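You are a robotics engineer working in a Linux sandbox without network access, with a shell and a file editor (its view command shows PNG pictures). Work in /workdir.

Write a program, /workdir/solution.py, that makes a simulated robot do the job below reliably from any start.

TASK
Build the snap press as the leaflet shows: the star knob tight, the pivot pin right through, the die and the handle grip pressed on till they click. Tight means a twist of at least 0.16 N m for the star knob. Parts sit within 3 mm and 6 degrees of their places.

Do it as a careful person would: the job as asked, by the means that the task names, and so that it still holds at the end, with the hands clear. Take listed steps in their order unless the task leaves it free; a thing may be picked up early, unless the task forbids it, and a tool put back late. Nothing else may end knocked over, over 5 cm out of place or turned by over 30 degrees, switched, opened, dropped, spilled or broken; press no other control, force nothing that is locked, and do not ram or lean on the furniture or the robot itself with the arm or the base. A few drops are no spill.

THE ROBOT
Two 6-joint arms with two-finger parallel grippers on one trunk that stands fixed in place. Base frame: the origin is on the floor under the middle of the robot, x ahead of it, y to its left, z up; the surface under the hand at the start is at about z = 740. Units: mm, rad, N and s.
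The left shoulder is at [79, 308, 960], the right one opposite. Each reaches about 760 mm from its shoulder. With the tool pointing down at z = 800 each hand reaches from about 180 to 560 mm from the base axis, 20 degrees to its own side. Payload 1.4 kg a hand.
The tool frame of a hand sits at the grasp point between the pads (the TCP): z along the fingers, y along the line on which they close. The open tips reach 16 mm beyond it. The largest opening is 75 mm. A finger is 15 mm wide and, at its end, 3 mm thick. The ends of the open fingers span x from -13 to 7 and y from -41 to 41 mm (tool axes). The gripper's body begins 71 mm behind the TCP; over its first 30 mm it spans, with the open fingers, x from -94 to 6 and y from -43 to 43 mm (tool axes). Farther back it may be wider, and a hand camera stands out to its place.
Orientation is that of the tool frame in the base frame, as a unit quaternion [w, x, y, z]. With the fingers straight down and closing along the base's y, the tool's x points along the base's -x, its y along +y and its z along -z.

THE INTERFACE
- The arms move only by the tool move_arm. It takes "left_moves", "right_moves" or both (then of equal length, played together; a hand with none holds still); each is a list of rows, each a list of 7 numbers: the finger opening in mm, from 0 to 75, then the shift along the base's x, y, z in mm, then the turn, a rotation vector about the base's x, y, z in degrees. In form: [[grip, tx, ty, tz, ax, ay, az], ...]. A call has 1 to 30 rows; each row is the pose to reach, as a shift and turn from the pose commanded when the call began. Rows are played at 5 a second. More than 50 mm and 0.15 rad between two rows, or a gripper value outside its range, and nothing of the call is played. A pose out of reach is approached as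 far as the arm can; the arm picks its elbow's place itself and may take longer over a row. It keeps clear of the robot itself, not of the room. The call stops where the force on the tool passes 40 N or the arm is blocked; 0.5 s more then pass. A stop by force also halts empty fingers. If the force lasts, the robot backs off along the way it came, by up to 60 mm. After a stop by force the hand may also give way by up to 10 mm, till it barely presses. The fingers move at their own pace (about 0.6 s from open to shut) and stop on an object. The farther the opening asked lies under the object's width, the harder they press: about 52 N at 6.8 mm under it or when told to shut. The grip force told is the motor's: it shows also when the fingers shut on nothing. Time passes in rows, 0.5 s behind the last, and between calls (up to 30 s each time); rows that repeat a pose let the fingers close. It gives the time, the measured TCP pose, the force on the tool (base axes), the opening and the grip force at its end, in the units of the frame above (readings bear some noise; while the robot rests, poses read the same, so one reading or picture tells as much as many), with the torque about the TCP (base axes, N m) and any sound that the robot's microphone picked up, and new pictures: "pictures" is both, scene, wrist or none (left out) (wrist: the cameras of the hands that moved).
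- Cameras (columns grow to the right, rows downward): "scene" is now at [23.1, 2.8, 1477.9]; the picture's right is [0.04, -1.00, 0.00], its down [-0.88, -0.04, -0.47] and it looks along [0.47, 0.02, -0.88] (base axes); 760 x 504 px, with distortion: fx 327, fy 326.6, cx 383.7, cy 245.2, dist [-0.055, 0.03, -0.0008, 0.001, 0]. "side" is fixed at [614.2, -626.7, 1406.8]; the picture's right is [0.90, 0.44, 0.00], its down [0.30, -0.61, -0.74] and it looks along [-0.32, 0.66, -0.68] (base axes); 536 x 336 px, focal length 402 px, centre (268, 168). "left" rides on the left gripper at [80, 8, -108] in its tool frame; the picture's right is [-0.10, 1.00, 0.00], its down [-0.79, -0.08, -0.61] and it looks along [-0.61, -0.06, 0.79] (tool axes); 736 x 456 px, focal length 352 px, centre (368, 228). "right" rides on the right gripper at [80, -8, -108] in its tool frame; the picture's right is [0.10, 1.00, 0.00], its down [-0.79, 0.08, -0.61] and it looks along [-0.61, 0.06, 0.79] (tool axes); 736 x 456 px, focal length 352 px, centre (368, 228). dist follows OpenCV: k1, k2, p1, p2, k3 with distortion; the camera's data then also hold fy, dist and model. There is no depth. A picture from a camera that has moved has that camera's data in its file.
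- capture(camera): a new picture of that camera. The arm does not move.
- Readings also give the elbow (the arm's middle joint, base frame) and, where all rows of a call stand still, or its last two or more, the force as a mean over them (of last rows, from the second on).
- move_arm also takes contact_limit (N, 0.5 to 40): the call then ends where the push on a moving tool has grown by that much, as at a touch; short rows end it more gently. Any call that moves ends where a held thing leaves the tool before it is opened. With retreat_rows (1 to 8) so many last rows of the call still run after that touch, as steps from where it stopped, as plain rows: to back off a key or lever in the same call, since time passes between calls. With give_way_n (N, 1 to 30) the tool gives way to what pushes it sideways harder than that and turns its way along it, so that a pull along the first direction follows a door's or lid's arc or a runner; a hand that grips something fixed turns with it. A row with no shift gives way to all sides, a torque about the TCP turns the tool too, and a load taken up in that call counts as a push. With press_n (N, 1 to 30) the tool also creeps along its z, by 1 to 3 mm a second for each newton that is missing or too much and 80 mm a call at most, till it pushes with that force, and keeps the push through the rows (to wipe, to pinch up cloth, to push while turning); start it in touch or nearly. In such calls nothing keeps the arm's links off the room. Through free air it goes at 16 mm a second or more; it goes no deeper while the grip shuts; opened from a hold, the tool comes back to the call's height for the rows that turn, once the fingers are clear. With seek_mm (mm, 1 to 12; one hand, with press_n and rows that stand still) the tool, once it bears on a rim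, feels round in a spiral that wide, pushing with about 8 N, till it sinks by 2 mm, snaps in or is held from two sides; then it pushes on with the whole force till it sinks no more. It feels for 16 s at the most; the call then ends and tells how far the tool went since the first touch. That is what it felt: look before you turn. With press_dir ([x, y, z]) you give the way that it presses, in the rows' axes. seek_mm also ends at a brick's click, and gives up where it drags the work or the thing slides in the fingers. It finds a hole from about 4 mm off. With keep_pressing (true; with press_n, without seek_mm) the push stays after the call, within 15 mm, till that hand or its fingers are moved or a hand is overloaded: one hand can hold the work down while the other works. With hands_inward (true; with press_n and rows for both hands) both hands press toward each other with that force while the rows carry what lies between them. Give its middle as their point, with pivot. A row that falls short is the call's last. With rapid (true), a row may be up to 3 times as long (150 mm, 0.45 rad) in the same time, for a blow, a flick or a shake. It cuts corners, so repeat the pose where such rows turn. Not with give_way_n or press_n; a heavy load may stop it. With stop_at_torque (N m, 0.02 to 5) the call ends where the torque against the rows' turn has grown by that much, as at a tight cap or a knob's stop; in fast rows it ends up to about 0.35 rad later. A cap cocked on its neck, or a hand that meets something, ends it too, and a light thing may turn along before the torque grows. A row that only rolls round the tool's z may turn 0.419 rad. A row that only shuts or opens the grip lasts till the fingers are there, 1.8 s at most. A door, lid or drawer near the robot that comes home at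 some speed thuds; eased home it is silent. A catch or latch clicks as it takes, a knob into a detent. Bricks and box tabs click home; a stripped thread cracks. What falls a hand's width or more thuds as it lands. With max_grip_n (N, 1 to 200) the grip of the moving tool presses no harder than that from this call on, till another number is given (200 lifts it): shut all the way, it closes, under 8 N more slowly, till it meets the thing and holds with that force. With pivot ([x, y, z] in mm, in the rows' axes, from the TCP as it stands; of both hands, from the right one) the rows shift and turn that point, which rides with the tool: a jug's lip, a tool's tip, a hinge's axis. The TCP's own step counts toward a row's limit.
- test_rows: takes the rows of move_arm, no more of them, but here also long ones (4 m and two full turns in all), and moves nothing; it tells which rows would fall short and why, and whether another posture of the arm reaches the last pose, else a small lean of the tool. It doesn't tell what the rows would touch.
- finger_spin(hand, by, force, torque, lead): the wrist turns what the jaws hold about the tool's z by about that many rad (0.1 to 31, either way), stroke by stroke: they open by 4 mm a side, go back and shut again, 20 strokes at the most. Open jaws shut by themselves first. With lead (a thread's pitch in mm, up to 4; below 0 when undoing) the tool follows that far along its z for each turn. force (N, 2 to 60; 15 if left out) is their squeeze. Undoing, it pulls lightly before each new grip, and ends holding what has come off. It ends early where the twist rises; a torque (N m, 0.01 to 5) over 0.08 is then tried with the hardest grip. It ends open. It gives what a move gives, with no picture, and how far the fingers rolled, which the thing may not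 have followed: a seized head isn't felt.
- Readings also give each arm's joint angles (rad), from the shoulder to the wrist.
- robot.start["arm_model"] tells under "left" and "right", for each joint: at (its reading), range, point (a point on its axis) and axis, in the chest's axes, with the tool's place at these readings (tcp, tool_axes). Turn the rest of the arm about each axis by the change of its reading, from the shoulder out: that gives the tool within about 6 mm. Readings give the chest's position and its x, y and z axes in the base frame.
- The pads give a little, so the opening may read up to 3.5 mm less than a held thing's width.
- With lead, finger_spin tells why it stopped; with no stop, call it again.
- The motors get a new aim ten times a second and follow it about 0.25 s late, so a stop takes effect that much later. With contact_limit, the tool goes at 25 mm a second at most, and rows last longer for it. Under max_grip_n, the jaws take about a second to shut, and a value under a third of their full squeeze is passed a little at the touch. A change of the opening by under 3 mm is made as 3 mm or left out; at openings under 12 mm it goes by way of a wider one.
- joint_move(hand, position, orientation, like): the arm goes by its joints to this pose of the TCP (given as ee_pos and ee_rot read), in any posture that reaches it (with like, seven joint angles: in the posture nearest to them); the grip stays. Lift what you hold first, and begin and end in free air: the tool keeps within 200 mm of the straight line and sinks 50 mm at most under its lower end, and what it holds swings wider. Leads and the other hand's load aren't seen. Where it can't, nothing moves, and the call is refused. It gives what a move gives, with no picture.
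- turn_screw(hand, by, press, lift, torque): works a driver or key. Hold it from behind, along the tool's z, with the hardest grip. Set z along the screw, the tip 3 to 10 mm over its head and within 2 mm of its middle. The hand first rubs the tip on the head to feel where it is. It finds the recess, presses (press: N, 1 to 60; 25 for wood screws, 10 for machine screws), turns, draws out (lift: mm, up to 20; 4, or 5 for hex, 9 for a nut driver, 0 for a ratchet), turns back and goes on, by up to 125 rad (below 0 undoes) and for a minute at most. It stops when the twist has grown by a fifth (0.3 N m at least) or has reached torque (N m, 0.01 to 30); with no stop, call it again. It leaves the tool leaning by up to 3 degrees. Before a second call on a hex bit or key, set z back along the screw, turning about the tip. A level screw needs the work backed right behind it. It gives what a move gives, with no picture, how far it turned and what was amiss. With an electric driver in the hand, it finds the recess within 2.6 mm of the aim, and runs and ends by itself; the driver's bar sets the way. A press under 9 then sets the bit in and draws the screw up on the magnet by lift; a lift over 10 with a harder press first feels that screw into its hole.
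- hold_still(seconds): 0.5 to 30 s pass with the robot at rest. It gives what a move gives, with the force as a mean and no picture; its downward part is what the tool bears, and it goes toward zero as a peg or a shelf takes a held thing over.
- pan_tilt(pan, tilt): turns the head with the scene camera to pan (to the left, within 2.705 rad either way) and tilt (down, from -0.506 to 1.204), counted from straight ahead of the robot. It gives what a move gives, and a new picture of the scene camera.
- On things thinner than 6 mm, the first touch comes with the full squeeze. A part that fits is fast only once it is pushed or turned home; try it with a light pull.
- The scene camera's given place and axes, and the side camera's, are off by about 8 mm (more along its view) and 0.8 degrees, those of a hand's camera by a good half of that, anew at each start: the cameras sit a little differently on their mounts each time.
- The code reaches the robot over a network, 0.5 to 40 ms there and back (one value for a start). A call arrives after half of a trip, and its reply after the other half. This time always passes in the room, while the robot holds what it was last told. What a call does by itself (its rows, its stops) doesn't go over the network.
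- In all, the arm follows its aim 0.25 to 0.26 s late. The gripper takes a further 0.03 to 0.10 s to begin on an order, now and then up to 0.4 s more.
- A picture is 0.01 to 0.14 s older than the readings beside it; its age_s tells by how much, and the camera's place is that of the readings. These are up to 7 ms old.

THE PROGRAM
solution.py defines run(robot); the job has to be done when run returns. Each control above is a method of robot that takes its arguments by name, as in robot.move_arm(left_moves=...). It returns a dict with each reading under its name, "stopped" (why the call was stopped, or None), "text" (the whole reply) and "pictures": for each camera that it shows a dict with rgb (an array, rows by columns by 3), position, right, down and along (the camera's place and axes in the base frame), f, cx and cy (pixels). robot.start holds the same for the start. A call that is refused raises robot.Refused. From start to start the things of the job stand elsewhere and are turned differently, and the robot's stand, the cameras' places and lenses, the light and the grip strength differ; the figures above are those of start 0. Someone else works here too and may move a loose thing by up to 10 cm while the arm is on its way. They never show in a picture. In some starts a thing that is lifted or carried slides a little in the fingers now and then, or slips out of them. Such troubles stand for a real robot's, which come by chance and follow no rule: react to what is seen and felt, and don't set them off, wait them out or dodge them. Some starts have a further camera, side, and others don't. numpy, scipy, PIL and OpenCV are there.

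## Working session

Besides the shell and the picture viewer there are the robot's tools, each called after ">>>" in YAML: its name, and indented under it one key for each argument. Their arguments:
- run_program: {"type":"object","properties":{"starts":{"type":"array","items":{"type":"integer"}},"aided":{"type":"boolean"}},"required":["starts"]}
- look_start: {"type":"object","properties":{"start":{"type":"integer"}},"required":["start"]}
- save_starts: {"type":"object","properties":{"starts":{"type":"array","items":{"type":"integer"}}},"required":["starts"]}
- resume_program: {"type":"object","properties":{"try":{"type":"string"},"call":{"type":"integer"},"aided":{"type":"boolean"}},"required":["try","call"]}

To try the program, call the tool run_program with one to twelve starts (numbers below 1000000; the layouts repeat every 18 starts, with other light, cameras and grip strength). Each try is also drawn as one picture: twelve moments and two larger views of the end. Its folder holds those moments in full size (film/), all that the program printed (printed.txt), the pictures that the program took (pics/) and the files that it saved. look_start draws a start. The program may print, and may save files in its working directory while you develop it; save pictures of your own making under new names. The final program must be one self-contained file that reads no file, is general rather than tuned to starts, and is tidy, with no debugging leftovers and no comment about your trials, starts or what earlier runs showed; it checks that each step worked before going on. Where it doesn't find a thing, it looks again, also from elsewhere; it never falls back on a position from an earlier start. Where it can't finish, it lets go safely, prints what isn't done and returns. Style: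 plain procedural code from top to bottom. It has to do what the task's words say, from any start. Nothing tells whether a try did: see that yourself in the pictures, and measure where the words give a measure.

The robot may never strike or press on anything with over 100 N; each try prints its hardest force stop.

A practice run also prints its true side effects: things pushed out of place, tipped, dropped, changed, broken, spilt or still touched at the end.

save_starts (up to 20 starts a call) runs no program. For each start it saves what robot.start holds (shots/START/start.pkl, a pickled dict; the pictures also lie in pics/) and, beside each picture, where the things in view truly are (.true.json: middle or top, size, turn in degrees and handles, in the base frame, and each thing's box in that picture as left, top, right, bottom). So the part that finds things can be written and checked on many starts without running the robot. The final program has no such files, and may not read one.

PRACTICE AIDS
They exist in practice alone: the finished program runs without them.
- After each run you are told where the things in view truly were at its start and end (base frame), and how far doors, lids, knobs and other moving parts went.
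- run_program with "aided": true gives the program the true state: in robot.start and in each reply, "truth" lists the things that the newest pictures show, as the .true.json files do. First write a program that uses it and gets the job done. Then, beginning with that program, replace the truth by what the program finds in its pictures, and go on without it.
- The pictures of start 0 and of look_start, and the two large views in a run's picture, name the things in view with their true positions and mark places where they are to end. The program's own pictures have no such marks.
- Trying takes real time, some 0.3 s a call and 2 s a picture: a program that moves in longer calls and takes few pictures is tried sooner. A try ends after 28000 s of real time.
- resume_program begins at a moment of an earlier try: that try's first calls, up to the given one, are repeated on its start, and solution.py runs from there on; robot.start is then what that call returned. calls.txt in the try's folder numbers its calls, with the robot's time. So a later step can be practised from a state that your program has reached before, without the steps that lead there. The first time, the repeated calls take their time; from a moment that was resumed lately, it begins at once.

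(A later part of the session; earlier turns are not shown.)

```bash
cd /workdir && cat src/j_grasp.py src/i_parts.py
```

```text
# ------------------------------------------------------------------ choosing grasps

# Faces to hold a part by: a frame whose y is the line of closing, the width there, and the x and z ranges.
HOLDS = {
    'die': [(np.eye(4), 22, (0, 0), (14, 21))],
    'head': [(shift(0, 62, 0), 28, (-12, 12), (40, 80)), (rz(90), 30, (52, 72), (40, 82)), (rz(90), 38, (25, 95), (8, 24))],
    'knob': [(np.eye(4), 31, (0, 0), (12, 19))],
    'spring': [(np.eye(4), 28, (0, 0), (6, 13))],
    'ram': [(np.eye(4), 29, (0, 0), (83, 87)), (np.eye(4), 16.2, (0, 0), (62, 76))],
    'lever': [(rz(90), 11.4, (22, 54), (-2, 8)), (rx(90), 24, (0, 0), (-54, -24))] * 2
             + [(LENGTHWISE @ rz(a), 10.9, (0, 0), (82, 98)) for a in range(0, 180, 20)],
    'pin': [(np.eye(4), 15, (0, 0), (41, 48))],
    'grip': [(np.eye(4), 23, (0, 0), (4, 85)), (np.eye(4), 23, (0, 0), (85, 93))],
}
# For each part, in the order of fitting: what takes it, its place there, how far it goes in from the first touch,
# how far short of its place the fingers are to let go of it, how far short and aside it may then seem, and their push in N.
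SEATS = {
    'die': dict(on='base', T=shift(0, 40, 18.3), entry=11, short=3, within=6.5, aside=4, push=4),
    'head': dict(on='base', T=shift(0, -60, 85), entry=28, short=0, within=3.5, aside=4, push=4),
    'knob': dict(on='base', T=shift(0, -60, 115), entry=15, short=7.5, within=10.5, aside=4, push=3),
    'spring': dict(on='head', T=shift(0, 100, 30), entry=4, short=0, within=2, aside=3, push=1.5),
    'ram': dict(on='head', T=shift(0, 100, -30), entry=64, short=2, within=8, aside=5, push=6),
    'lever': dict(on='head', T=shift(0, 62, 73), entry=26, short=.5, within=3, aside=3.5, push=1),
    'pin': dict(on='head', T=shift(21.5, 62, 73) @ ry(-90), entry=36.5, short=12, within=16, aside=4, push=3),
    'grip': dict(on='lever', T=shift(0, 75.6, 0) @ LENGTHWISE, entry=44, short=0, within=25, aside=10, push=3),
}
HOLDERS = {name: [PARTS[name]['cradle']] for name in ('ram', 'pin')}      # cradles that a part may be put into
PAD = np.array([(x, 0, z) for x, z in zip(*grid(np.arange(-12, 4, 1.5), np.arange(-5, 12.6, 1.5))) if x > .7 * z - 13])
FACE = np.array([(x, 0, z) for x, z in zip(*grid(np.arange(-24, 6.1, 3), np.arange(-6, 15.1, 3))) if x > .93 * z - 20.5])
WIDER = 16


@functools.lru_cache(None)
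def grasps_of(name):
    """Ways to hold a part: tool poses in its frame, their widths, and how sure a hold each gives."""
    part, found, mirror = [(MODELS[name], np.eye(4))], [], np.array([[[1, 1, 1]], [[1, -1, 1]]])
    n = 700 if PARTS[name]['round'] else 6000 // len(HOLDS[name])
    for frame, width, across, along in HOLDS[name]:
        G = ry(rng.uniform(0, 360, n)) @ rz(rng.choice([0, 180], n))
        on_pad = np.c_[rng.uniform(-3, 1, n), np.zeros(n), rng.uniform(0, 11.5, n)]
        G[:, :3, 3] = np.c_[rng.uniform(*across, n), np.zeros(n), rng.uniform(*along, n)]
        G[:, :3, 3] -= (G[:, :3, :3] @ on_pad[..., None])[..., 0]
        G = rz(rng.uniform(0, 15, n) * PARTS[name]['round']) @ frame @ G
        fingers_ = ((FINGER_BALLS[:, :3] + [0, width / 2, 0]) * mirror).reshape(-1, 3)
        free = np.min([distance_to(part, placed(G @ shift(0, 0, back), fingers_), np.tile(FINGER_BALLS[:, 3], 2)).min(1)
                       for back in (2, -12, -30)], 0) > -.8
        G = G[free & (distance_to(part, placed(G, HAND_BALLS[:, :3]), HAND_BALLS[:, 3]).min(1) > 8)]
        G = G[distance_to(part, placed(G, ((FACE + [0, width / 2, 0]) * mirror).reshape(-1, 3))).min(1) > -.8]
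        touch = np.all([distance_to(part, placed(G, pad)) < .3 for pad in (PAD + [0, width / 2, 0]) * mirror], 0)
        share = touch / np.maximum(touch.sum(1, keepdims=True), 1)
        centre = share @ PAD
        extent = np.sum(share * norm(PAD - centre[:, None]), 1)
        overhang = norm((placed(inv(G), np.array([LOADS[name][:3]]))[:, 0] - centre) * [1, 0, 1])
        sure = ramp(extent, 1.5, 4.5) * ramp(centre[:, 2], 12.5, 8) / (1 + overhang * LOADS[name][3] / (extent + .1) / 3)
        found.append((G[sure > .25], np.full(np.sum(sure > .25), float(width)), sure[sure > .25]))
    return [np.concatenate(column) for column in zip(*found)]


def distrust(name, failed):
    """Makes the grasps that are like a failed one less likely to be chosen."""
    G, _, sure = grasps_of(name)
    sure *= .4 + .6 * ramp(norm(G[:, :3, 3] - failed[:3, 3]) / 12 + angle_between(G[:, :3, 2], failed[:3, 2]) / 30, .5, 1)


def turns_of(name):
    return rz(np.arange(0, 360, 15)) if PARTS[name]['round'] else np.eye(4)[None]


def seat_of(name):
    return state['things'][SEATS[name]['on']] @ SEATS[name]['T']


def seat_for(name, T):
    """A part's seat; for a round part, turned about its axis as the part at pose T is."""
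    seat = seat_of(name)
    M = inv(seat) @ T
    return seat @ spin(2, math.atan2(M[1, 0] - M[0, 1], M[0, 0] + M[1, 1]) * PARTS[name]['round'])


def miss_of(name):
    """How a part stands off its seat."""
    return gap(seat_for(name, state['things'][name]), state['things'][name])


def way_in(name):
    """Poses that a part passes on its way into its seat."""
    return [seat_of(name) @ shift(0, 0, height) for height in (SEATS[name]['short'], SEATS[name]['entry'] + 30)]


def way_up(T):
    return [T, shift(0, 0, 60) @ T]


def way_out(name):
    """Poses that a part passes when it is taken: straight up, or out along its seat's axis if it sits there."""
    T, miss = state['things'][name], miss_of(name)
    if norm(miss[:2]) < 7 and abs(miss[2]) < SEATS[name]['entry'] + 5 and norm(miss[3:]) < .3:
        return [T, T @ shift(0, 0, SEATS[name]['entry'] + 25 - miss[2])]
    return [T, shift(0, 0, 50) @ T]


def ease(arm, name, way, G, widths, graze=0):
    """How easily each grasp lets an arm take a part along a way and let go of it at that way's first pose.

    Gives a figure from 0 to 1 for each grasp, and the tool's pose at the best turn of a round part.
    As a last resort the hand may brush against things by up to graze mm.
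    """
    T = turns_of(name)[:, None] @ G
    tools = np.array([P @ T for P in way] + [way[0] @ T @ shift(0, 0, -back) for back in (0, 15, 45)])
    opened = np.r_[np.zeros(len(way)), [WIDER] * 3][:, None]
    q, room = joints_for(arm, tools)
    room = room.min(0) * (np.ptp(q, axis=0).max(-1) < 1.8)
    lowest = placed(tools[0], HAND_BALLS[-1:, :3])[..., 0, 2] - HAND_BALLS[-1, 3]
    score = (room > .04) * (.25 + .75 * ramp(room, .04, .35)) * (lowest > TABLE_Z) * (tools[0, ..., 2, 2] < .2)
    world, (turns, grasps) = surroundings(name), np.nonzero(score)
    for first in range(0, len(turns), 300):
        i, j = turns[first:first + 300], grasps[first:first + 300]
        gaps = clearance(arm, q[:, i, j].reshape(-1, 6), world, widths[j] + opened, alone=True).reshape(len(tools), -1).min(0)
        score[i, j] *= ramp(gaps, -graze, 2) ** (1 + graze / 2) * (.5 + .5 * ramp(gaps, 2, 4))
    return score.max(0), tools[0, score.argmax(0), np.arange(len(G))]


def spare_places(name, count, away_from=None):
    """Random poses in which a part can be put down on a free part of the board."""
    rests = [rest for rest in PARTS[name]['rests'] if name not in POINTED or rest[2, 2] < .9]
    T = rz(rng.uniform(0, 360, 40 * count)) @ np.array(rests)[rng.integers(0, len(rests), 40 * count)]
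    T = T @ pose(None, -MODELS[name]['middle'])
    T[:, :2, 3] += rng.uniform((-175, -300), (60, 300), (len(T), 2))
    T[:, 2, 3] -= placed(T, MODELS[name]['V'])[..., 2].min(1)
    skin = placed(T, MODELS[name]['skin'])
    others = [(MODELS[other], P) for other, P in state['things'].items() if other != name]
    free = (distance_to(others, skin).min(1) > 25) & (off_board(skin * 1.08).max(1) == 0)
    places = list(T[free]) if away_from is None else list(T[free & (norm(skin - away_from).min(1) > 150)])
    return places[:count] + HOLDERS.get(name, [])


def plan_carry(name, away_from=None):
    """The next carry that brings a part nearer its seat, or away from a point: the arm, the grasp, the tool's pose
    at the part, and where to put it down for another grasp (None where it goes straight to its seat)."""
    G, widths, sure = grasps_of(name)
    arms = list(state['arms'].values())

    def options(way, among=np.ones((2, len(G)), bool), graze=0):
        score, tools = np.zeros(among.shape), np.zeros(among.shape + (4, 4))
        for k, arm in enumerate(arms):
            if among[k].any():
                score[k, among[k]], tools[k, among[k]] = ease(arm, name, way, G[among[k]], widths[among[k]], graze)
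        return score, tools
    (start, tools), goal = options(way_out(name), graze=3), options(way_in(name))[0]
    routes = [(start * goal * sure * (away_from is None), None)]
    if routes[0][0].max() < .12:
        wanted = np.zeros(start.shape, bool)
        for score in (start, goal):
            wanted.flat[np.argsort(-score * sure * rng.uniform(.5, 1, score.shape), None)[:len(G) // 4]] = True
        places = spare_places(name, 25 if PARTS[name]['round'] else 120, away_from)
        there = np.array([options(way_up(T), wanted & (start + goal > 0))[0] for T in places])
        onward = (there * goal * sure).max((1, 2))
        if not (there * start).max((1, 2)) @ onward:
            there = np.array([options(way_up(T))[0] for T in places])
            onward = np.array([np.max(np.minimum((mine * there * sure).max((1, 2)), onward)) for mine in there]) / 10
        routes += [(np.minimum(start * mine * sure, further) / 3 + .01 * start * mine * sure * further, T)
                   for mine, further, T in zip(there, onward, places)]
    score, place = max(routes, key=lambda route: route[0].max())
    k, j = np.unravel_index(score.argmax(), score.shape)
    note('plan', name, arms[k]['hand'], 'direct' if place is None else place[:3, 3], 'score', score[k, j], 'start', start[k, j], 'goal', goal[k, j], 'sure', sure[j], 'w', widths[j], 'lean', angle_between(-UP, tools[k, j, :3, 2]), 'best', start.max(1), goal.max(1))  #DBG
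    if not score[k, j]:
        raise Setback('no way to hold the ' + name)
    return arms[k], G[j], widths[j], tools[k, j], place


# ------------------------------------------------------------------ finding the parts

NOTHING = dict(T=np.eye(4), worth=0)


def cover(view, items, grow=0):
    """The pixels that models cover; their poses are given in the camera's frame."""
    mask = np.zeros(view['rgb'].shape[:2], np.uint8)
    for model, T in items:
        for solid_ in model['solids']:
            X = apply(T, solid_['V'])
            front, back = X[X[:, 2] > 20], X[X[:, 2] <= 20]
            if len(front):
                t = (20 - back[:, None, 2:]) / (front[:, 2:] - back[:, None, 2:])
                X = np.vstack([front, (back[:, None] * (1 - t) + front * t).reshape(-1, 3)])
                cv2.fillConvexPoly(mask, cv2.convexHull((project(view, X) * 4).astype(np.int32)), 1, shift=2)
    return cv2.dilate(mask, np.ones((2 * grow + 1,) * 2, np.uint8)) > 0


def other_arm_in(picture):
    """The pixels that the other arm covers."""
    view = picture['view']
    mask = np.zeros(view['rgb'].shape[:2], np.uint8)
    for centres, radii in view['arms']:
        X = apply(picture['look'], centres[0])
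        for point, radius in zip(X[X[:, 2] > 50], radii[X[:, 2] > 50]):
            size = (radius + 4) * view['f'] * norm(point) / point[2] ** 2
            cv2.circle(mask, project(view, point).astype(int).tolist(), int(size), 1, -1)
    return mask > 0


def contrast_map(picture):
    """How each pixel differs from the board or table round it: at all, and in brightness."""
    view, look = picture['view'], picture['look']
    if 'contrast' not in view:
        image = smoothed(view) + 8
        known = cover(view, picture['others'], 2)
        top, rim = [cover(view, [(block(*BOARD, z, 0), look)]) for z in (-.1, TABLE_Z)]
        grey, colour = np.full(known.shape, 9, np.float32), np.full(known.shape, 9, np.float32)
        for ground in (top, ~rim):
            # Black and white squares in place of what is not ground leave the median as it is.
            checks = (np.indices(known[1::3, 1::3].shape).sum(0) % 2 * 255).astype(np.uint8)
            small = np.where((ground & ~known)[1::3, 1::3, None], np.minimum(image[1::3, 1::3], 255), checks[..., None])
            usual = cv2.resize(cv2.medianBlur(small.astype(np.uint8), 33), known.shape[::-1]).astype(np.float32)
            change = np.log(np.minimum(image, 255) / np.maximum(usual, 8))
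            level = change.mean(2)
            tint = np.sqrt(np.mean((change - level[..., None]) ** 2, 2))
            near = cv2.dilate(ground.astype(np.uint8), np.ones((5, 5), np.uint8)).astype(bool) | (rim & ~top)
            better = near & (np.hypot(level, 5 * tint) < np.hypot(grey, 5 * colour))
            grey[better], colour[better] = level[better], tint[better]
        view['contrast'] = np.array([ramp(np.hypot(grey, 5 * colour), .15, .45), ramp(grey, .1, -.4)], np.float16)
    return view['contrast']


def cue_map(picture, paint):
    """How much each pixel looks like a part of this paint."""
    view = picture['view']
    if ('cue', paint) not in view:
        cue = paint_score(smoothed(view), paint)
        if paint not in ('green', 'red'):
            contrast, dark = contrast_map(picture)
            cue = cue * contrast * (.4 + .6 * dark if paint == 'black' else 1)
        view['cue', paint] = (cv2.morphologyEx(cue, cv2.MORPH_CLOSE, np.ones((5, 5), np.uint8)) * 255).astype(np.uint8)
    return view['cue', paint]


def cue_at(pictures, paint, points):
    """How much the pictures agree that there is something of this paint at each point."""
    total, weight = np.zeros(len(points)), np.full(len(points), .4)
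    for picture in pictures:
        view = picture['view']
        if 'hidden' not in picture:
            picture['hidden'] = cover(view, picture['others'], 1) | other_arm_in(picture)
        X = apply(picture['look'], points)
        shown = np.nonzero(in_picture(view, X))[0]
        column, row = project(view, X[shown]).round().astype(int).T
        worth = ~picture['hidden'][row, column] * np.minimum(400 / X[shown, 2], 1) ** 2
        total[shown] += worth * cue_map(picture, paint)[row, column] / 255
        weight[shown] += worth
    return total / weight


def within(points, bounds):
    return np.all((points[..., :2] > bounds[::2]) & (points[..., :2] < bounds[1::2]), -1)


def ground_under(points):
    on_plate = within(apply(inv(state['things']['base']), points), PLATE)
    return np.select([on_plate, within(points, BOARD)], [PLATE_Z, 0.], TABLE_Z)


def off_board(points):
    return norm(points[..., :2] - np.clip(points[..., :2], BOARD[::2], BOARD[1::2]))


def likely_spots(name, pictures, most):
    """Places on the table where the pictures show something with a part's paint."""
    x, y = np.arange(-280, 340, 4.), np.arange(-540, 541, 4.)
    cells, spots = np.array(grid(x, y, [0.])).T, []
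    for height in (13, 84) if name == 'ram' else (13,):
        cells[:, 2] = ground_under(cells) + height
        cue = cue_at(pictures, PARTS[name]['paint'], cells) * (distance_to(surroundings(name), cells) > 4)
        cue = cv2.GaussianBlur(cue.reshape(len(x), len(y)) ** 2, (0, 0), 1.5)
        spots += [cells[row * len(y) + column] * [1, 1, 0] for row, column in peaks(cue, 11, most)]
    return [spot + UP * (PLATE_Z - TABLE_Z / 2) * (ground_under(spot) > 0) for spot in spots]


@functools.lru_cache(None)
def probes(name):
    """Points inside a part, and points just outside it."""
    V = MODELS[name]['V']
    points = np.random.default_rng(0).uniform(V.min(0) - 10, V.max(0) + 10, (6000, 3))
    away = distance_to([(MODELS[name], np.eye(4))], points)
    return points[away < -1][:60], points[(away > 5) & (away < 9)][:60]


def likely_poses(name, pictures, spot):
    """For each way in which a part can rest, the poses near a spot that best fill what shows there."""
    model, (inside, outside) = MODELS[name], probes(name)
    radius = norm(model['V'] - model['middle']).max()
    reach, size = int(radius * .6 / 4) + 2, int(radius * 1.6 / 4) + 7
    across, heights = np.arange(-size, size + 1) * 4., np.arange(-16, 2 * radius + 12, 4.)
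    voxels = np.array(grid(spot[0] + across, spot[1] + across, spot[2] + heights)).T
    volume = (cue_at(pictures, PARTS[name]['paint'], voxels) ** 2).astype(np.float32)
    strides = np.array([len(across) * len(heights), len(heights), 1])
    offsets = square(reach, 1).astype(int)
    leans = np.array([np.eye(4), rx(22), rx(-22), ry(22), ry(-22)])
    guesses = []
    for rest in PARTS[name]['rests']:
        yaws = [0] if PARTS[name]['round'] and abs(rest[2, 2]) > .99 else np.arange(0, 360, 10)
        T = (leans[:, None] @ rz(yaws) @ rest @ pose(None, -model['middle'])).reshape(-1, 4, 4)
        T[:, 2, 3] -= (model['V'] @ T[:, 2, :3].T + T[:, 2, 3]).min(0) - TABLE_Z / 2
        score = np.repeat([1, .93, .93, .93, .93], len(yaws))[:, None]
        filled = []
        for points in (inside, outside):
            cell = (placed(T, points) - [across[0], across[0], -16]) / 4
            filled.append(sum(volume[index[:, None] + offsets @ strides] for index in (cell.round().astype(int) @ strides).T))
        score = score * (filled[0] - .6 * filled[1]) / len(inside)
        for rows in (len(yaws), len(T), len(T)):
            k, j = np.unravel_index(score[:rows].argmax(), score.shape)
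            guesses.append((score[k, j], pose(None, spot + 4 * offsets[j]) @ T[k]))
            score[np.einsum('nij,ij->n', T[:, :3, :3], T[k, :3, :3]) > 2.9] = -1
    return guesses


def best_pictures(pictures, point, most):
    """The pictures that show a point best, from differing sides."""
    worth, sides = [], []
    for picture in pictures:
        X = apply(picture['look'], point + np.vstack([np.eye(3), -np.eye(3)]) * 12)
        X = X[in_picture(picture['view'], X)]
        eye = inv(picture['look'])[:3, 3]
        clear = np.ones(len(X), bool)
        for model, T in picture['others']:
            for solid_ in model['solids']:
                clear &= ray_entry(solid_, inv(T)[:3, 3], X @ T[:3, :3]) > .93
        worth.append(clear.sum() / norm(eye - point))
        sides.append(unit(eye - point))
    worth, chosen = np.array(worth), []
    worth *= worth > .55 * np.sort(worth)[-3:].min(initial=np.inf)
    while len(chosen) < most and worth.max(initial=0) > 0:
        k = worth.argmax()
        chosen.append(pictures[k])
        worth *= .5 + .5 * ramp(angle_between(sides, sides[k]), 0, 40)
        worth[k] = 0
    return chosen


def upright_doubt(name, T, mm, degrees):
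    """A covariance for a part's pose, from deviations of its middle along the work frame's axes."""
    carry = adjoint(inv(T) @ pose(None, middle_of(name, T)))
    return carry @ spread(mm, degrees) @ carry.T


def middle_of(name, T):
    return apply(T, MODELS[name]['middle'])


def heights_over_ground(name, T):
    """How far a part is above the board or the base on it, and above the table."""
    points = apply(T, np.vstack([MODELS[name]['V'], MODELS[name]['skin']]))
    ground = ground_under(points)
    return [(points[:, 2] - ground)[over].min(initial=np.inf) for over in (ground >= 0, ground < 0)]


def rests_near(name, T):
    """Poses near T in which a part lies flat or leans on the board's edge, each with its doubt in degrees."""
    ups, middle = np.array([rest[2, :3] for rest in PARTS[name]['rests']]), middle_of(name, T)
    if PARTS[name]['round']:
        ups[:, :2] = unit(T[2, :2]) * norm(ups[:, :2])[:, None]
    up = ups[angle_between(T[2, :3], ups).argmin()]
    flat = about(middle, swing(T[:3, :3] @ up, UP)) @ T
    poses = [(flat, apply(flat, MODELS[name]['V'])[:, 2].min() - ground_under(apply(flat, LOADS[name][:3])), .4)]
    edge = np.abs(middle[[0, 0, 1, 1]] - BOARD).argmin()
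    for angle in np.arange(1, 40):
        leaning = about(middle, [ry(-angle), ry(angle), rx(angle), rx(-angle)][edge]) @ flat
        on_board, on_table = heights_over_ground(name, leaning)
        if on_table <= on_board:
            if on_board - on_table < 2:
                poses.append((leaning, on_table, 2.))
            break
    return [(shift(0, 0, -height) @ P, degrees) for P, height, degrees in poses if abs(height) < 6]


def fit_resting(name, T, pictures, rounds=NEAR):
    """Fits a part that lies about, making use of the ways in which it can rest."""
    def judged(found, likely):
        T = found['T']
        cradled = 'cradle' in PARTS[name] and norm((T - PARTS[name]['cradle'])[:3, 3]) < 6
        sunk = 0 if cradled else -distance_to(surroundings(name), apply(T, probes(name)[0])).min()
        likely *= ramp(min(heights_over_ground(name, T)), 25, 9) * ramp(sunk, 6, 2) * ramp(found['count'], 0, 80)
        likely *= .7 + .3 * ramp(off_board(middle_of(name, T)), 230, 130)
        return dict(found, worth=found['score'] * likely)
    free = fit(MODELS[name], T, upright_doubt(name, T, (8, 8, 4), (8, 8, 10)), pictures, rounds)
    fits = [judged(free, .6 if name == 'spring' else .85)]
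    for T, degrees in rests_near(name, free['T']) + rests_near(name, T) * (name == 'spring'):
        doubt = upright_doubt(name, T, (5, 5, .4 + degrees / 4), (degrees, degrees, 10))
        fits.append(judged(fit(MODELS[name], T, doubt, pictures, NEAR[1:]), 1))
    return max(fits, key=lambda found: found['worth'])


def other_rests(name, T, pictures):
    """Of all ways in which a part can rest where it seems to be, the few that best suit the pictures."""
    model, guesses = MODELS[name], []
    offsets = np.array(grid(*[np.arange(-6, 7, 1.5)] * 2, np.arange(-3, 4, 1.5))).T
    for rest in PARTS[name]['rests']:
        for turn in rz([0] if abs(rest[2, 2]) > .99 else np.arange(0, 360, 15)):
            P = pose(None, middle_of(name, T)) @ turn @ rest @ pose(None, -model['middle'])
            score = match(model, P, pictures, offsets)
            guesses.append((score.max(), pose(None, offsets[score.argmax()]) @ P))
    return [P for _, P in sorted(guesses, key=lambda guess: -guess[0])[:6]]


def search(name, views):
    """Finds a part in some views, in its cradle or lying about; gives the best fit, with its worth."""
    pictures, cradled = [world_shot(view, name) for view in views], NOTHING
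    if 'cradle' in PARTS[name]:
        T = PARTS[name]['cradle']
        found = fit(MODELS[name], T, upright_doubt(name, T, (2, 2, .7), 1.5), best_pictures(pictures, middle_of(name, T), 8))
        note('  cradle', name, found['score'])  #DBG
        cradled = dict(found, worth=1.3 * found['score'] * ramp(found['count'], 0, 50))
    return cradled if cradled['worth'] > .6 else max(cradled, search_table(name, pictures), key=lambda each: each['worth'])


def search_table(name, pictures):
    """Finds a part that lies about."""
    model = MODELS[name]
    guesses, offsets = [], np.array(grid(*[np.arange(-14, 15, 2)] * 2, [-4.5, 0, 4.5])).T
    twin = about((0, 55, 0), rz(180)) if name == 'head' else about(model['middle'], rx(180))
    for spot in likely_spots(name, pictures, 8):
        poses = likely_poses(name, pictures, spot)
        best = max(poses, key=lambda guess: guess[0])
        chosen = best_pictures(pictures, middle_of(name, best[1]), 6)
        for filled, T in poses:
            for turned in [T, T @ twin] * bool(filled > .5 * best[0] > 0):
                score = match(model, turned, chosen, offsets)
                guesses.append((score.max() * filled ** .5, pose(None, offsets[score.argmax()]) @ turned, chosen))
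    guesses.sort(key=lambda guess: -guess[0])
    fits, tried = [], []
    for score, T, chosen in guesses:
        crowd = [P for P in tried if norm(middle_of(name, P) - middle_of(name, T)) < 30]
        known = any(angle_between(P[:3, 2], T[:3, 2]) < 5 and angle_between(P[:3, 0], T[:3, 0]) < 5 for P in crowd)
        if len(tried) < 12 and len(crowd) < 6 and not known and score > .55 * guesses[0][0]:
            tried.append(T)
            fits.append(fit_resting(name, T, chosen, WIDE[1:]))
    for f in fits: note('  try', name, middle_of(name, f['T']), f['score'], f['worth'], f['count'], angle_between(UP, f['T'][:3, 2]))  #DBG
    if not fits:
        return NOTHING
    T = max(fits, key=lambda found: found['worth'] * found['count'] ** .2)['T']
    chosen = best_pictures(pictures, middle_of(name, T), 10)
    fits = [fit_resting(name, P, chosen) for P in [T] + (other_rests(name, T, chosen[:6]) if name in SQUAT else [])]
    return max(fits, key=lambda found: found['worth'] * found['count'] ** .2)


def lose(name, fall=0):
    state['last_seen'][name] = shift(0, 0, -fall) @ state['things'].pop(name)


def look_round(need, count):
    """Views of the table's cells from the hands that are near them, kept high over whatever lies there."""
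    for arm in state['arms'].values():
        park(arm)
    state['fixtures']['unseen'] = block(-300, 2000, -2000, 2000, 0, 100), np.eye(4)
    try:
        aside = np.average(CELLS[:, 1], weights=need)
        return [view for hand, arm in state['arms'].items() if aside * SIDE[hand] > -120 for view in sweep(arm, need, count)]
    finally:
        del state['fixtures']['unseen']


def search_seat(name, views):
    """Finds a part that has been left in or at its seat; gives the best fit, with its worth."""
    model, seat = MODELS[name], seat_of(name)
    pictures = best_pictures([world_shot(view, name) for view in views], middle_of(name, seat), 6)
    offsets = np.array(grid(*[np.arange(-12, 13, 2)] * 2, np.arange(0, SEATS[name]['entry'] + 1, 2))).T @ seat[:3, :3].T
    score = match(model, seat, pictures, offsets)
    tries = [fit(model, T, upright_doubt(name, T, 3, 4), pictures) for T in (seat, pose(None, offsets[score.argmax()]) @ seat)]
    found = max(tries, key=merit)
    note('  at seat', name, found['score'], found['count'], six(gap(seat, found['T'])))  #DBG
    return dict(found, worth=found['score'] * ramp(found['count'], 0, 60))


def find_again(name):
    """Looks for a part round the place where it was last seen, and then all over the table."""
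    last = middle_of(name, state['last_seen'].get(name, PARTS[name].get('cradle', np.eye(4))))
    away, views = norm((CELLS - last)[:, :2]), []
    by_seat = SEATS[name]['on'] in state['things'] and norm((last - middle_of(name, seat_of(name)))[:2]) < 90
    for reach, count, enough in ((110, 5, .5), (220, 7, .42), (600, 10, .3)):
        views += look_round(1 / (1 + (away / reach) ** 4), count)
        found = search(name, views)
        if by_seat:
            found = max(found, search_seat(name, views), key=lambda each: each['worth'])
        note('again', name, keep('again', views), found and found['worth'], found and middle_of(name, found['T']))  #DBG
        if found['worth'] > enough:
            state['things'][name] = found['T']
            state['last_seen'].pop(name, None)
            return
    raise Setback('the %s was not found' % name)


def find_leaflet(views):
    """Finds the leaflet that stands behind the board, so that the arms keep off it."""
    model, offsets = MODELS['leaflet'], square(60, 5)
    pictures, guesses = [world_shot(view, 'leaflet') for view in views], []
    for x, y, yaw in zip(*grid([170, 290], np.arange(-240, 241, 120), np.arange(-40, 41, 4))):
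        T = shift(x, y, TABLE_Z) @ rz(yaw) @ ry(30)
        score = match(model, T, pictures[:1], offsets)
        guesses.append((score.max(), pose(None, offsets[score.argmax()]) @ T))
    guesses.sort(key=lambda guess: -guess[0])
    tries = [fit(model, T, upright_doubt('leaflet', T, (15, 15, 1), (.2, .2, 4)), pictures, WIDE) for _, T in guesses[:5]]
    found = max(tries, key=merit)
    note('leaflet', np.array([g[0] for g in guesses[:5]]), np.array([t['score'] for t in tries]), found['T'][:3, 3], bearing_of(found['T']))  #DBG
    return found['T'] if found['score'] > .2 else None
def bearing_of(T): return np.degrees(np.arctan2(T[1, 0], T[0, 0]))  #DBG
```

```bash
cd /workdir && cat src/a_poses.py src/b_shapes.py
```

```text
"""Builds the snap press with two arms and their hand cameras.

Order of work: find the press, calibrate each arm against it, survey the table,
then fit die, head, knob, spring, ram, lever, pin and grip, checking each one.
Poses are 4 x 4 matrices in mm. The work frame belongs to the press: its origin
lies on the board under the base, z points up and y from the column to the anvil.
"""
import functools
import math

import cv2
import numpy as np
from scipy.sparse.csgraph import dijkstra
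from scipy.spatial import ConvexHull
from scipy.spatial.transform import Rotation

DEG = math.pi / 180
UP = np.array([0., 0., 1.])
rng = np.random.default_rng(0)
state = {}


# ------------------------------------------------------------------ poses

def pose(R=None, p=(0, 0, 0)):
    T = np.eye(4)
    if R is not None:
        T[:3, :3] = R
    T[:3, 3] = p
    return T


def shift(x, y, z):
    return pose(None, (x, y, z))


def spin(axis, angle):
    """Turns about x, y or z (axis 0, 1 or 2), one for each angle given."""
    angle = np.asarray(angle, float)
    T = np.tile(np.eye(4), angle.shape + (1, 1))
    i, j = (axis + 1) % 3, (axis + 2) % 3
    T[..., i, i] = T[..., j, j] = np.cos(angle)
    T[..., j, i] = np.sin(angle)
    T[..., i, j] = -np.sin(angle)
    return T


def rx(degrees):
    return spin(0, np.radians(degrees))


def ry(degrees):
    return spin(1, np.radians(degrees))


def rz(degrees):
    return spin(2, np.radians(degrees))


def rotation(vector):
    return cv2.Rodrigues(np.asarray(vector, float).reshape(3))[0]


def rotvec(R):
    return Rotation.from_matrix(R).as_rotvec()


def inv(T):
    out = np.zeros_like(T)
    out[..., :3, :3] = np.swapaxes(T[..., :3, :3], -1, -2)
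    out[..., :3, 3] = -(out[..., :3, :3] @ T[..., :3, 3:])[..., 0]
    out[..., 3, 3] = 1
    return out


def apply(T, X):
    return np.asarray(X, float) @ T[:3, :3].T + T[:3, 3]


def placed(poses, points):
    """Points carried by each of several poses."""
    return points @ np.swapaxes(poses[..., :3, :3], -1, -2) + poses[..., None, :3, 3]


def step(d):
    """The pose of a six-vector: a shift and a rotation vector."""
    return pose(rotation(d[3:]), d[:3])


def gap(A, B):
    """The six-vector that leads from pose A to pose B, in A's axes."""
    D = inv(A) @ B
    return np.r_[D[:3, 3], rotvec(D[:3, :3])]


def adjoint(T):
    """Carries a small step made in frame T over to the frame in which T is given."""
    A = np.zeros((6, 6))
    A[:3, :3] = A[3:, 3:] = T[:3, :3]
    A[:3, 3:] = np.cross(T[:3, 3], T[:3, :3].T).T
    return A


def spread(mm, degrees):
    """A pose covariance from standard deviations, one or three of each kind."""
    return np.diag(np.r_[np.broadcast_to(mm, 3), np.radians(np.broadcast_to(degrees, 3))] ** 2)


def norm(v):
    return np.linalg.norm(v, axis=-1)


def unit(v):
    v = np.asarray(v, float)
    return v / np.maximum(norm(v), 1e-9)[..., None]


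def angle_between(a, b):
    return np.degrees(np.arccos(np.clip(np.sum(unit(a) * unit(b), -1), -1, 1)))


def swing(a, b):
    """The shortest turn that takes direction a to direction b."""
    return pose(rotation(unit(np.cross(a, b)) * angle_between(a, b) * DEG))


def about(point, turn):
    """A turn made about a point."""
    return pose(None, point) @ turn @ pose(None, -np.asarray(point, float))


def ramp(x, low, high):
    return np.clip((x - low) / (high - low), 0, 1)


def grid(*axes):
    """Every combination of the given values, as one flat array for each axis."""
    return [a.ravel() for a in np.meshgrid(*axes, indexing='ij')]


# ------------------------------------------------------------------ shapes of the things

PAINTS = ['any', 'green', 'steel', 'brass', 'black', 'red', 'board', 'wood', 'hole', 'finger', 'paper', 'coil', 'none']
SMOOTH, CREASE, DRAWN = range(3)


def ring(r, z, x=0, y=0, n=24):
    a = np.arange(n) * 2 * np.pi / n
    r = r * (1 + (1 - math.cos(math.pi / n)) * 2 / 3)
    return np.c_[x + r * np.cos(a), y + r * np.sin(a), np.full(n, float(z))]


def lathe(profile, x=0, y=0):
    return np.vstack([ring(r, z, x, y) for r, z in profile])


def oblong(x0, x1, y0, y1, z, r=0):
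    corners = np.array([[x1 - r, y1 - r], [x0 + r, y1 - r], [x0 + r, y0 + r], [x1 - r, y0 + r]], float)
    a = np.radians(np.arange(4)[:, None] * 90 + ([0, 30, 60, 90] if r else [0]))
    xy = (corners[:, None] + r * np.stack([np.cos(a), np.sin(a)], -1)).reshape(-1, 2)
    return np.c_[xy, np.full(len(xy), float(z))]


def slab(x0, x1, y0, y1, z0, z1, r=0, top=0, foot=0):
    """A block with upright edges of radius r, and rounded at its top and foot."""
    def layer(inset, z):
        return oblong(x0 + inset, x1 - inset, y0 + inset, y1 - inset, z, max(r - inset, .2) if r else 0)
    low = [layer(foot, z0), layer(.3 * foot, z0 + .3 * foot), layer(0, z0 + foot)] if foot else [layer(0, z0)]
    high = [layer(0, z1 - top), layer(.3 * top, z1 - .3 * top), layer(top, z1)] if top else [layer(0, z1)]
    return np.vstack(low + high)


def solid(points, paint, creases=False):
    """A convex body; only its outline is looked for unless its creases show, too."""
    return dict(V=np.asarray(points, float), paint=paint, creases=creases)


def loop(points, normal, paint):
    """A closed line drawn on a face, with the given paint inside it."""
    return dict(V=np.asarray(points, float), paint=paint, normal=np.asarray(normal, float))


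def loop_edges(item):
    P, normal = item['V'], item['normal']
    ends = np.c_[np.arange(len(P)), np.roll(np.arange(len(P)), -1)]
    outward = unit(np.cross(P[ends[:, 1]] - P, normal))
    outward *= np.sign(np.sum(outward * (P - P.mean(0))))
    return ends, np.stack([np.tile(normal, (len(P), 1)), outward], 1), np.full(len(P), DRAWN)


def hull_edges(hull, creases):
    normals = hull.equations[:, :3]
    face, corner = np.nonzero(hull.neighbors > np.arange(len(normals))[:, None])
    pair = np.stack([normals[face], normals[hull.neighbors[face, corner]]], 1)
    cosine = np.sum(pair[:, 0] * pair[:, 1], 1)
    ends = np.c_[hull.simplices[face, (corner + 1) % 3], hull.simplices[face, (corner + 2) % 3]]
    real = cosine < .99995
    return ends[real], pair[real], np.where((cosine[real] < .8) & creases, CREASE, SMOOTH)


def body(hull, paint):
    """What is needed of a convex solid for hiding and for bumping: planes and a rounded box."""
    P = hull.points[hull.vertices]
    middle, half = (P.max(0) + P.min(0)) / 2, np.ptp(P, axis=0) / 2
    orders = np.array([[0, 1, 2], [1, 2, 0], [2, 0, 1]])
    corners = (half[orders[:, :2]].sum(1) - np.abs(P - middle)[:, orders[:, :2]].sum(2).max(0)) / (2 - math.sqrt(2))
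    order = orders[corners.argmax()]
    return dict(V=P, planes=np.unique(hull.equations.round(4), axis=0), paint=paint, middle=middle, order=order,
                radius=norm(P - middle).max(), half=half[order], corner=min(corners.max(), *half[order[:2]]))


def build(*items):
    """A model: the edges of solids and loops, the solids themselves, and points all over them."""
    edges, solids, skin, first = [], [], [], 0
    for item in items:
        paint = PAINTS.index(item['paint'])
        if 'normal' in item:
            (ends, normals, kind), owner = loop_edges(item), -1
        else:
            hull = ConvexHull(item['V'])
            (ends, normals, kind), owner = hull_edges(hull, item['creases']), len(solids)
            solids.append(body(hull, paint))
            skin += [item['V'][ends[:, 0]] * t + item['V'][ends[:, 1]] * (1 - t) for t in np.linspace(0, 1, 12)]
        edges.append((item['V'], ends + first, normals, kind, np.full(len(ends), owner), np.full(len(ends), paint)))
        first += len(item['V'])
    model = dict(zip(('V', 'ends', 'normals', 'kind', 'owner', 'paint'), map(np.concatenate, zip(*edges))))
    skin = np.vstack(skin)
    model['skin'] = skin[np.unique((skin / 11).round(), axis=0, return_index=True)[1]]
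    model['solids'] = solids
    model['middle'] = (model['V'].max(0) + model['V'].min(0)) / 2
    return model


ACROSS = ry(90) @ rz(90)      # takes x, y, z to y, z, x
LENGTHWISE = rx(-90)          # takes z to y
BOARD = (-190, 90, -330, 330)
PLATE = (-42, 42, -100, 105)
TABLE_Z, PLATE_Z = -9, 16.2


def base_items(T=np.eye(4)):
    """The base of the press, standing upright at pose T."""
    post = np.vstack([oblong(-w, w, -60 - w, w - 60, z) for w, z in ((11, 85), (11, 110), (9.15, 113.2))])
    items = [solid(slab(*PLATE, 0, PLATE_Z, 13.7, 3.8, 3.2), 'green'),
             solid(slab(-19, 19, -79, -41, 12, 85, 3.8, 3.6), 'green'),
             solid(post, 'steel', True),
             solid(lathe([(3.9, 113.2), (3.9, 128.5), (2.6, 130)], 0, -60), 'steel'),
             solid(lathe([(17, PLATE_Z), (17, 29.3)], 0, 40), 'steel', True),
             loop(ring(5.9, 29.3, 0, 40), UP, 'hole'),
             loop(apply(ACROSS, oblong(-75.2, -44.8, 45.3, 64, -19)), -T[:3, 0], 'any')]
    return [dict(item, V=apply(T, item['V'])) for item in items]


def board_items():
    """The board that the press stands on, with its holders and cradles."""
    rim = oblong(*BOARD, 0)
    rim = np.vstack([np.linspace(rim[k], rim[(k + 1) % 4], 12, endpoint=False) for k in range(4)])
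    blocks = [(13.4, 46.6, 183.4, 216.6, 0, 30), (-144.6, -115.4, 255.4, 284.6, 0, 16), (-65, -35, 185, 255, 0, 12),
              (-65.5, -44.5, -285, -245, 0, 14), (-61.5, -48.5, -295, -235, 0, 8),
              (-141.8, -118.2, -287.3, -272.7, 0, 16), (-158.5, -147.5, -284, -276, 0, 10.5)]
    return [loop(rim, UP, 'board'), *[solid(slab(*size), 'wood') for size in blocks],
            loop(oblong(21.2, 38.8, 191.2, 208.8, 30), UP, 'hole'),
            loop(oblong(-136.8, -123.2, 263.2, 276.8, 16), UP, 'hole')]


def head_model():
    items = [solid(slab(-19, 19, -22, 120, 0, 30, 6.4, 1.2), 'green'),
             solid(slab(-7.7, 7.7, 48, 76, 28, 61), 'green', True),
             solid(lathe([(10.4, 30), (10.4, 34)], 0, 100), 'steel'),
             loop(ring(8.4, 34, 0, 100), UP, 'hole'),
             loop(ring(8.4, 0, 0, 100), -UP, 'hole'),
             loop(oblong(-11.4, 11.4, -11.4, 11.4, 30), UP, 'hole'),
             loop(oblong(-11.4, 11.4, -11.4, 11.4, 0), -UP, 'hole')]
    for s in (-1, 1):
        items += [solid(slab(*sorted((6.75 * s, 15 * s)), 48, 76, 28, 87, 1.5, 1.2), 'green'),
                  loop(apply(ACROSS, ring(4.1, 15 * s, 62, 73)), (s, 0, 0), 'hole'),
                  loop(apply(ACROSS, ring(4.1, 6.75 * s, 62, 73)), (-s, 0, 0), 'hole')]
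    return build(*items)


def knob_model():
    a = np.radians((np.arange(6)[:, None] * 60 + [-7, 7]).ravel())
    lobes = [np.c_[r * np.cos(a), r * np.sin(a), np.full(12, z)] for r, z in ((16, 6), (17, 8), (17, 20), (15.6, 23))]
    return build(solid(np.vstack(lobes), 'black'), solid(lathe([(13.2, 0), (13.2, 6)]), 'steel'),
                 loop(ring(7, 23), UP, 'any'), loop(ring(4, 23), UP, 'hole'), loop(ring(4, 0), -UP, 'hole'))


def lever_model():
    return build(
        solid(apply(ACROSS, slab(-13.6, 58.5, -12, 12, -5.7, 5.7, 4)), 'black'),
        solid(apply(LENGTHWISE, lathe([(5.4, 58.5), (5.4, 70.6)])), 'steel'),
        solid(apply(LENGTHWISE, lathe([(9, 70.6), (9, 75.6)])), 'steel'),
        solid(apply(LENGTHWISE, lathe([(5.45, 75.6), (5.45, 116.4), (3.7, 120.4)])), 'steel'),
        *[loop(apply(ACROSS, ring(4.15, 5.7 * s)), (s, 0, 0), 'any') for s in (-1, 1)])


def turned_model(paint, *profiles, loops=()):
    return build(*[solid(lathe(profile), paint) for profile in profiles], *loops)


# A finger in sections: z, front and back x, and outer and inner y beyond the pad's face.
FINGER = np.array([[13.8, 5, -5.5, 2.3, 0], [5, 4.4, -14, 4.8, 0], [-6, 4, -24, 6.6, 0], [-20, 5, -36, 10.5, 1],
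                   [-38, 5, -55, 18.2, 2.7], [-52, 4, -90, 25, 3]])


@functools.lru_cache(None)
def fingers(opening):
    items = [solid(slab(-94, 4, -70, 70, -110, -62), 'none')]
    for s in (-1, 1):
        cuts = [[[front, inner, z], [front, outer, z], [back, inner + min(3, .8 * outer), z], [back, inner, z]]
                for z, front, back, outer, inner in FINGER]
        cuts = (np.array(cuts) + [0, opening / 2, 0]) * [1, s, 1]
        items += [solid(np.vstack(cuts[k:k + 2]), 'finger') for k in range(len(cuts) - 1)]
    return build(*items)


# Each part goes on along its own -z.
MODELS = {
    'base': build(*base_items()),
    'board': build(*board_items()),
    'press': build(*base_items(), *board_items()),
    'leaflet': build(solid(slab(1, 170, -210, 210, 0, 304), 'none'),
                     loop(apply(ACROSS, oblong(-210, 210, 0, 304, 0)), (-1, 0, 0), 'paper')),
    'die': turned_model('brass', [(2.8, 0), (5.6, 4.4), (5.6, 11)], [(11, 11), (11, 23), (10, 24)]),
    'head': head_model(),
    'knob': knob_model(),
    'spring': turned_model('coil', [(13, 0), (14, 1.2), (14, 18.8), (13, 20)]),
    'ram': turned_model('steel', [(5.8, 0), (8.1, 4.5), (8.1, 80)], [(14.5, 80), (14.5, 89), (13.5, 90)]),
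    'lever': lever_model(),
    'pin': turned_model('brass', [(1.8, 0), (3.7, 3.5), (3.7, 36.5)], [(7.5, 36.5), (7.5, 49.2), (6.7, 50)]),
    'grip': turned_model('red', [(11.2, 0), (12.1, 1), (12.1, 5), (11.5, 11)],
                         [(11.5, 11), (12.1, 50), (12.1, 65), (11.7, 86), (10.9, 93.5), (7.6, 99.6)],
                         loops=[loop(ring(6.8, 0), -UP, 'hole')]),
}
# Where the weight of each part acts, and its mass in kg.
LOADS = {'die': (0, 0, 15, .04), 'head': (0, 53, 24, .42), 'knob': (0, 0, 12, .03), 'spring': (0, 0, 10, .02),
         'ram': (0, 0, 52, .15), 'lever': (0, 40, 0, .17), 'pin': (0, 0, 33, .03), 'grip': (0, 0, 52, .03)}
NO_LOAD = np.zeros(4)

# A part's main paint, whether it is round about its z, how it can rest, and where its cradle holds it.
PARTS = {
    'head': dict(paint='green', round=False, rests=[ry(0), ry(90), ry(-90)]),
    'grip': dict(paint='red', round=True, rests=[ry(90), ry(0)], cradle=shift(-50, 170, 17) @ LENGTHWISE),
    'lever': dict(paint='black', round=False, rests=[rx(2.5) @ ry(90), rx(2.5) @ ry(-90), ry(0)], cradle=shift(-55, -290.5, 20)),
    'pin': dict(paint='brass', round=True, rests=[ry(83.5), ry(180)], cradle=shift(-110, -280, 17.5) @ ry(-90)),
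    'die': dict(paint='brass', round=True, rests=[ry(0), ry(56), ry(90), ry(180)], cradle=shift(-130, 270, 5)),
    'ram': dict(paint='steel', round=True, rests=[ry(0), ry(85.2), ry(180)], cradle=shift(30, 200, 0)),
    'spring': dict(paint='coil', round=True, rests=[ry(0), ry(90)]),
    'knob': dict(paint='black', round=True, rests=[ry(0), rz(30), ry(90), ry(90) @ rz(30), ry(180)]),
}
SQUAT = ('die', 'knob', 'spring')      # parts whose outline changes little when they tip over
POINTED = ('die', 'ram', 'pin')        # parts that are not to be stood on their lower end
```

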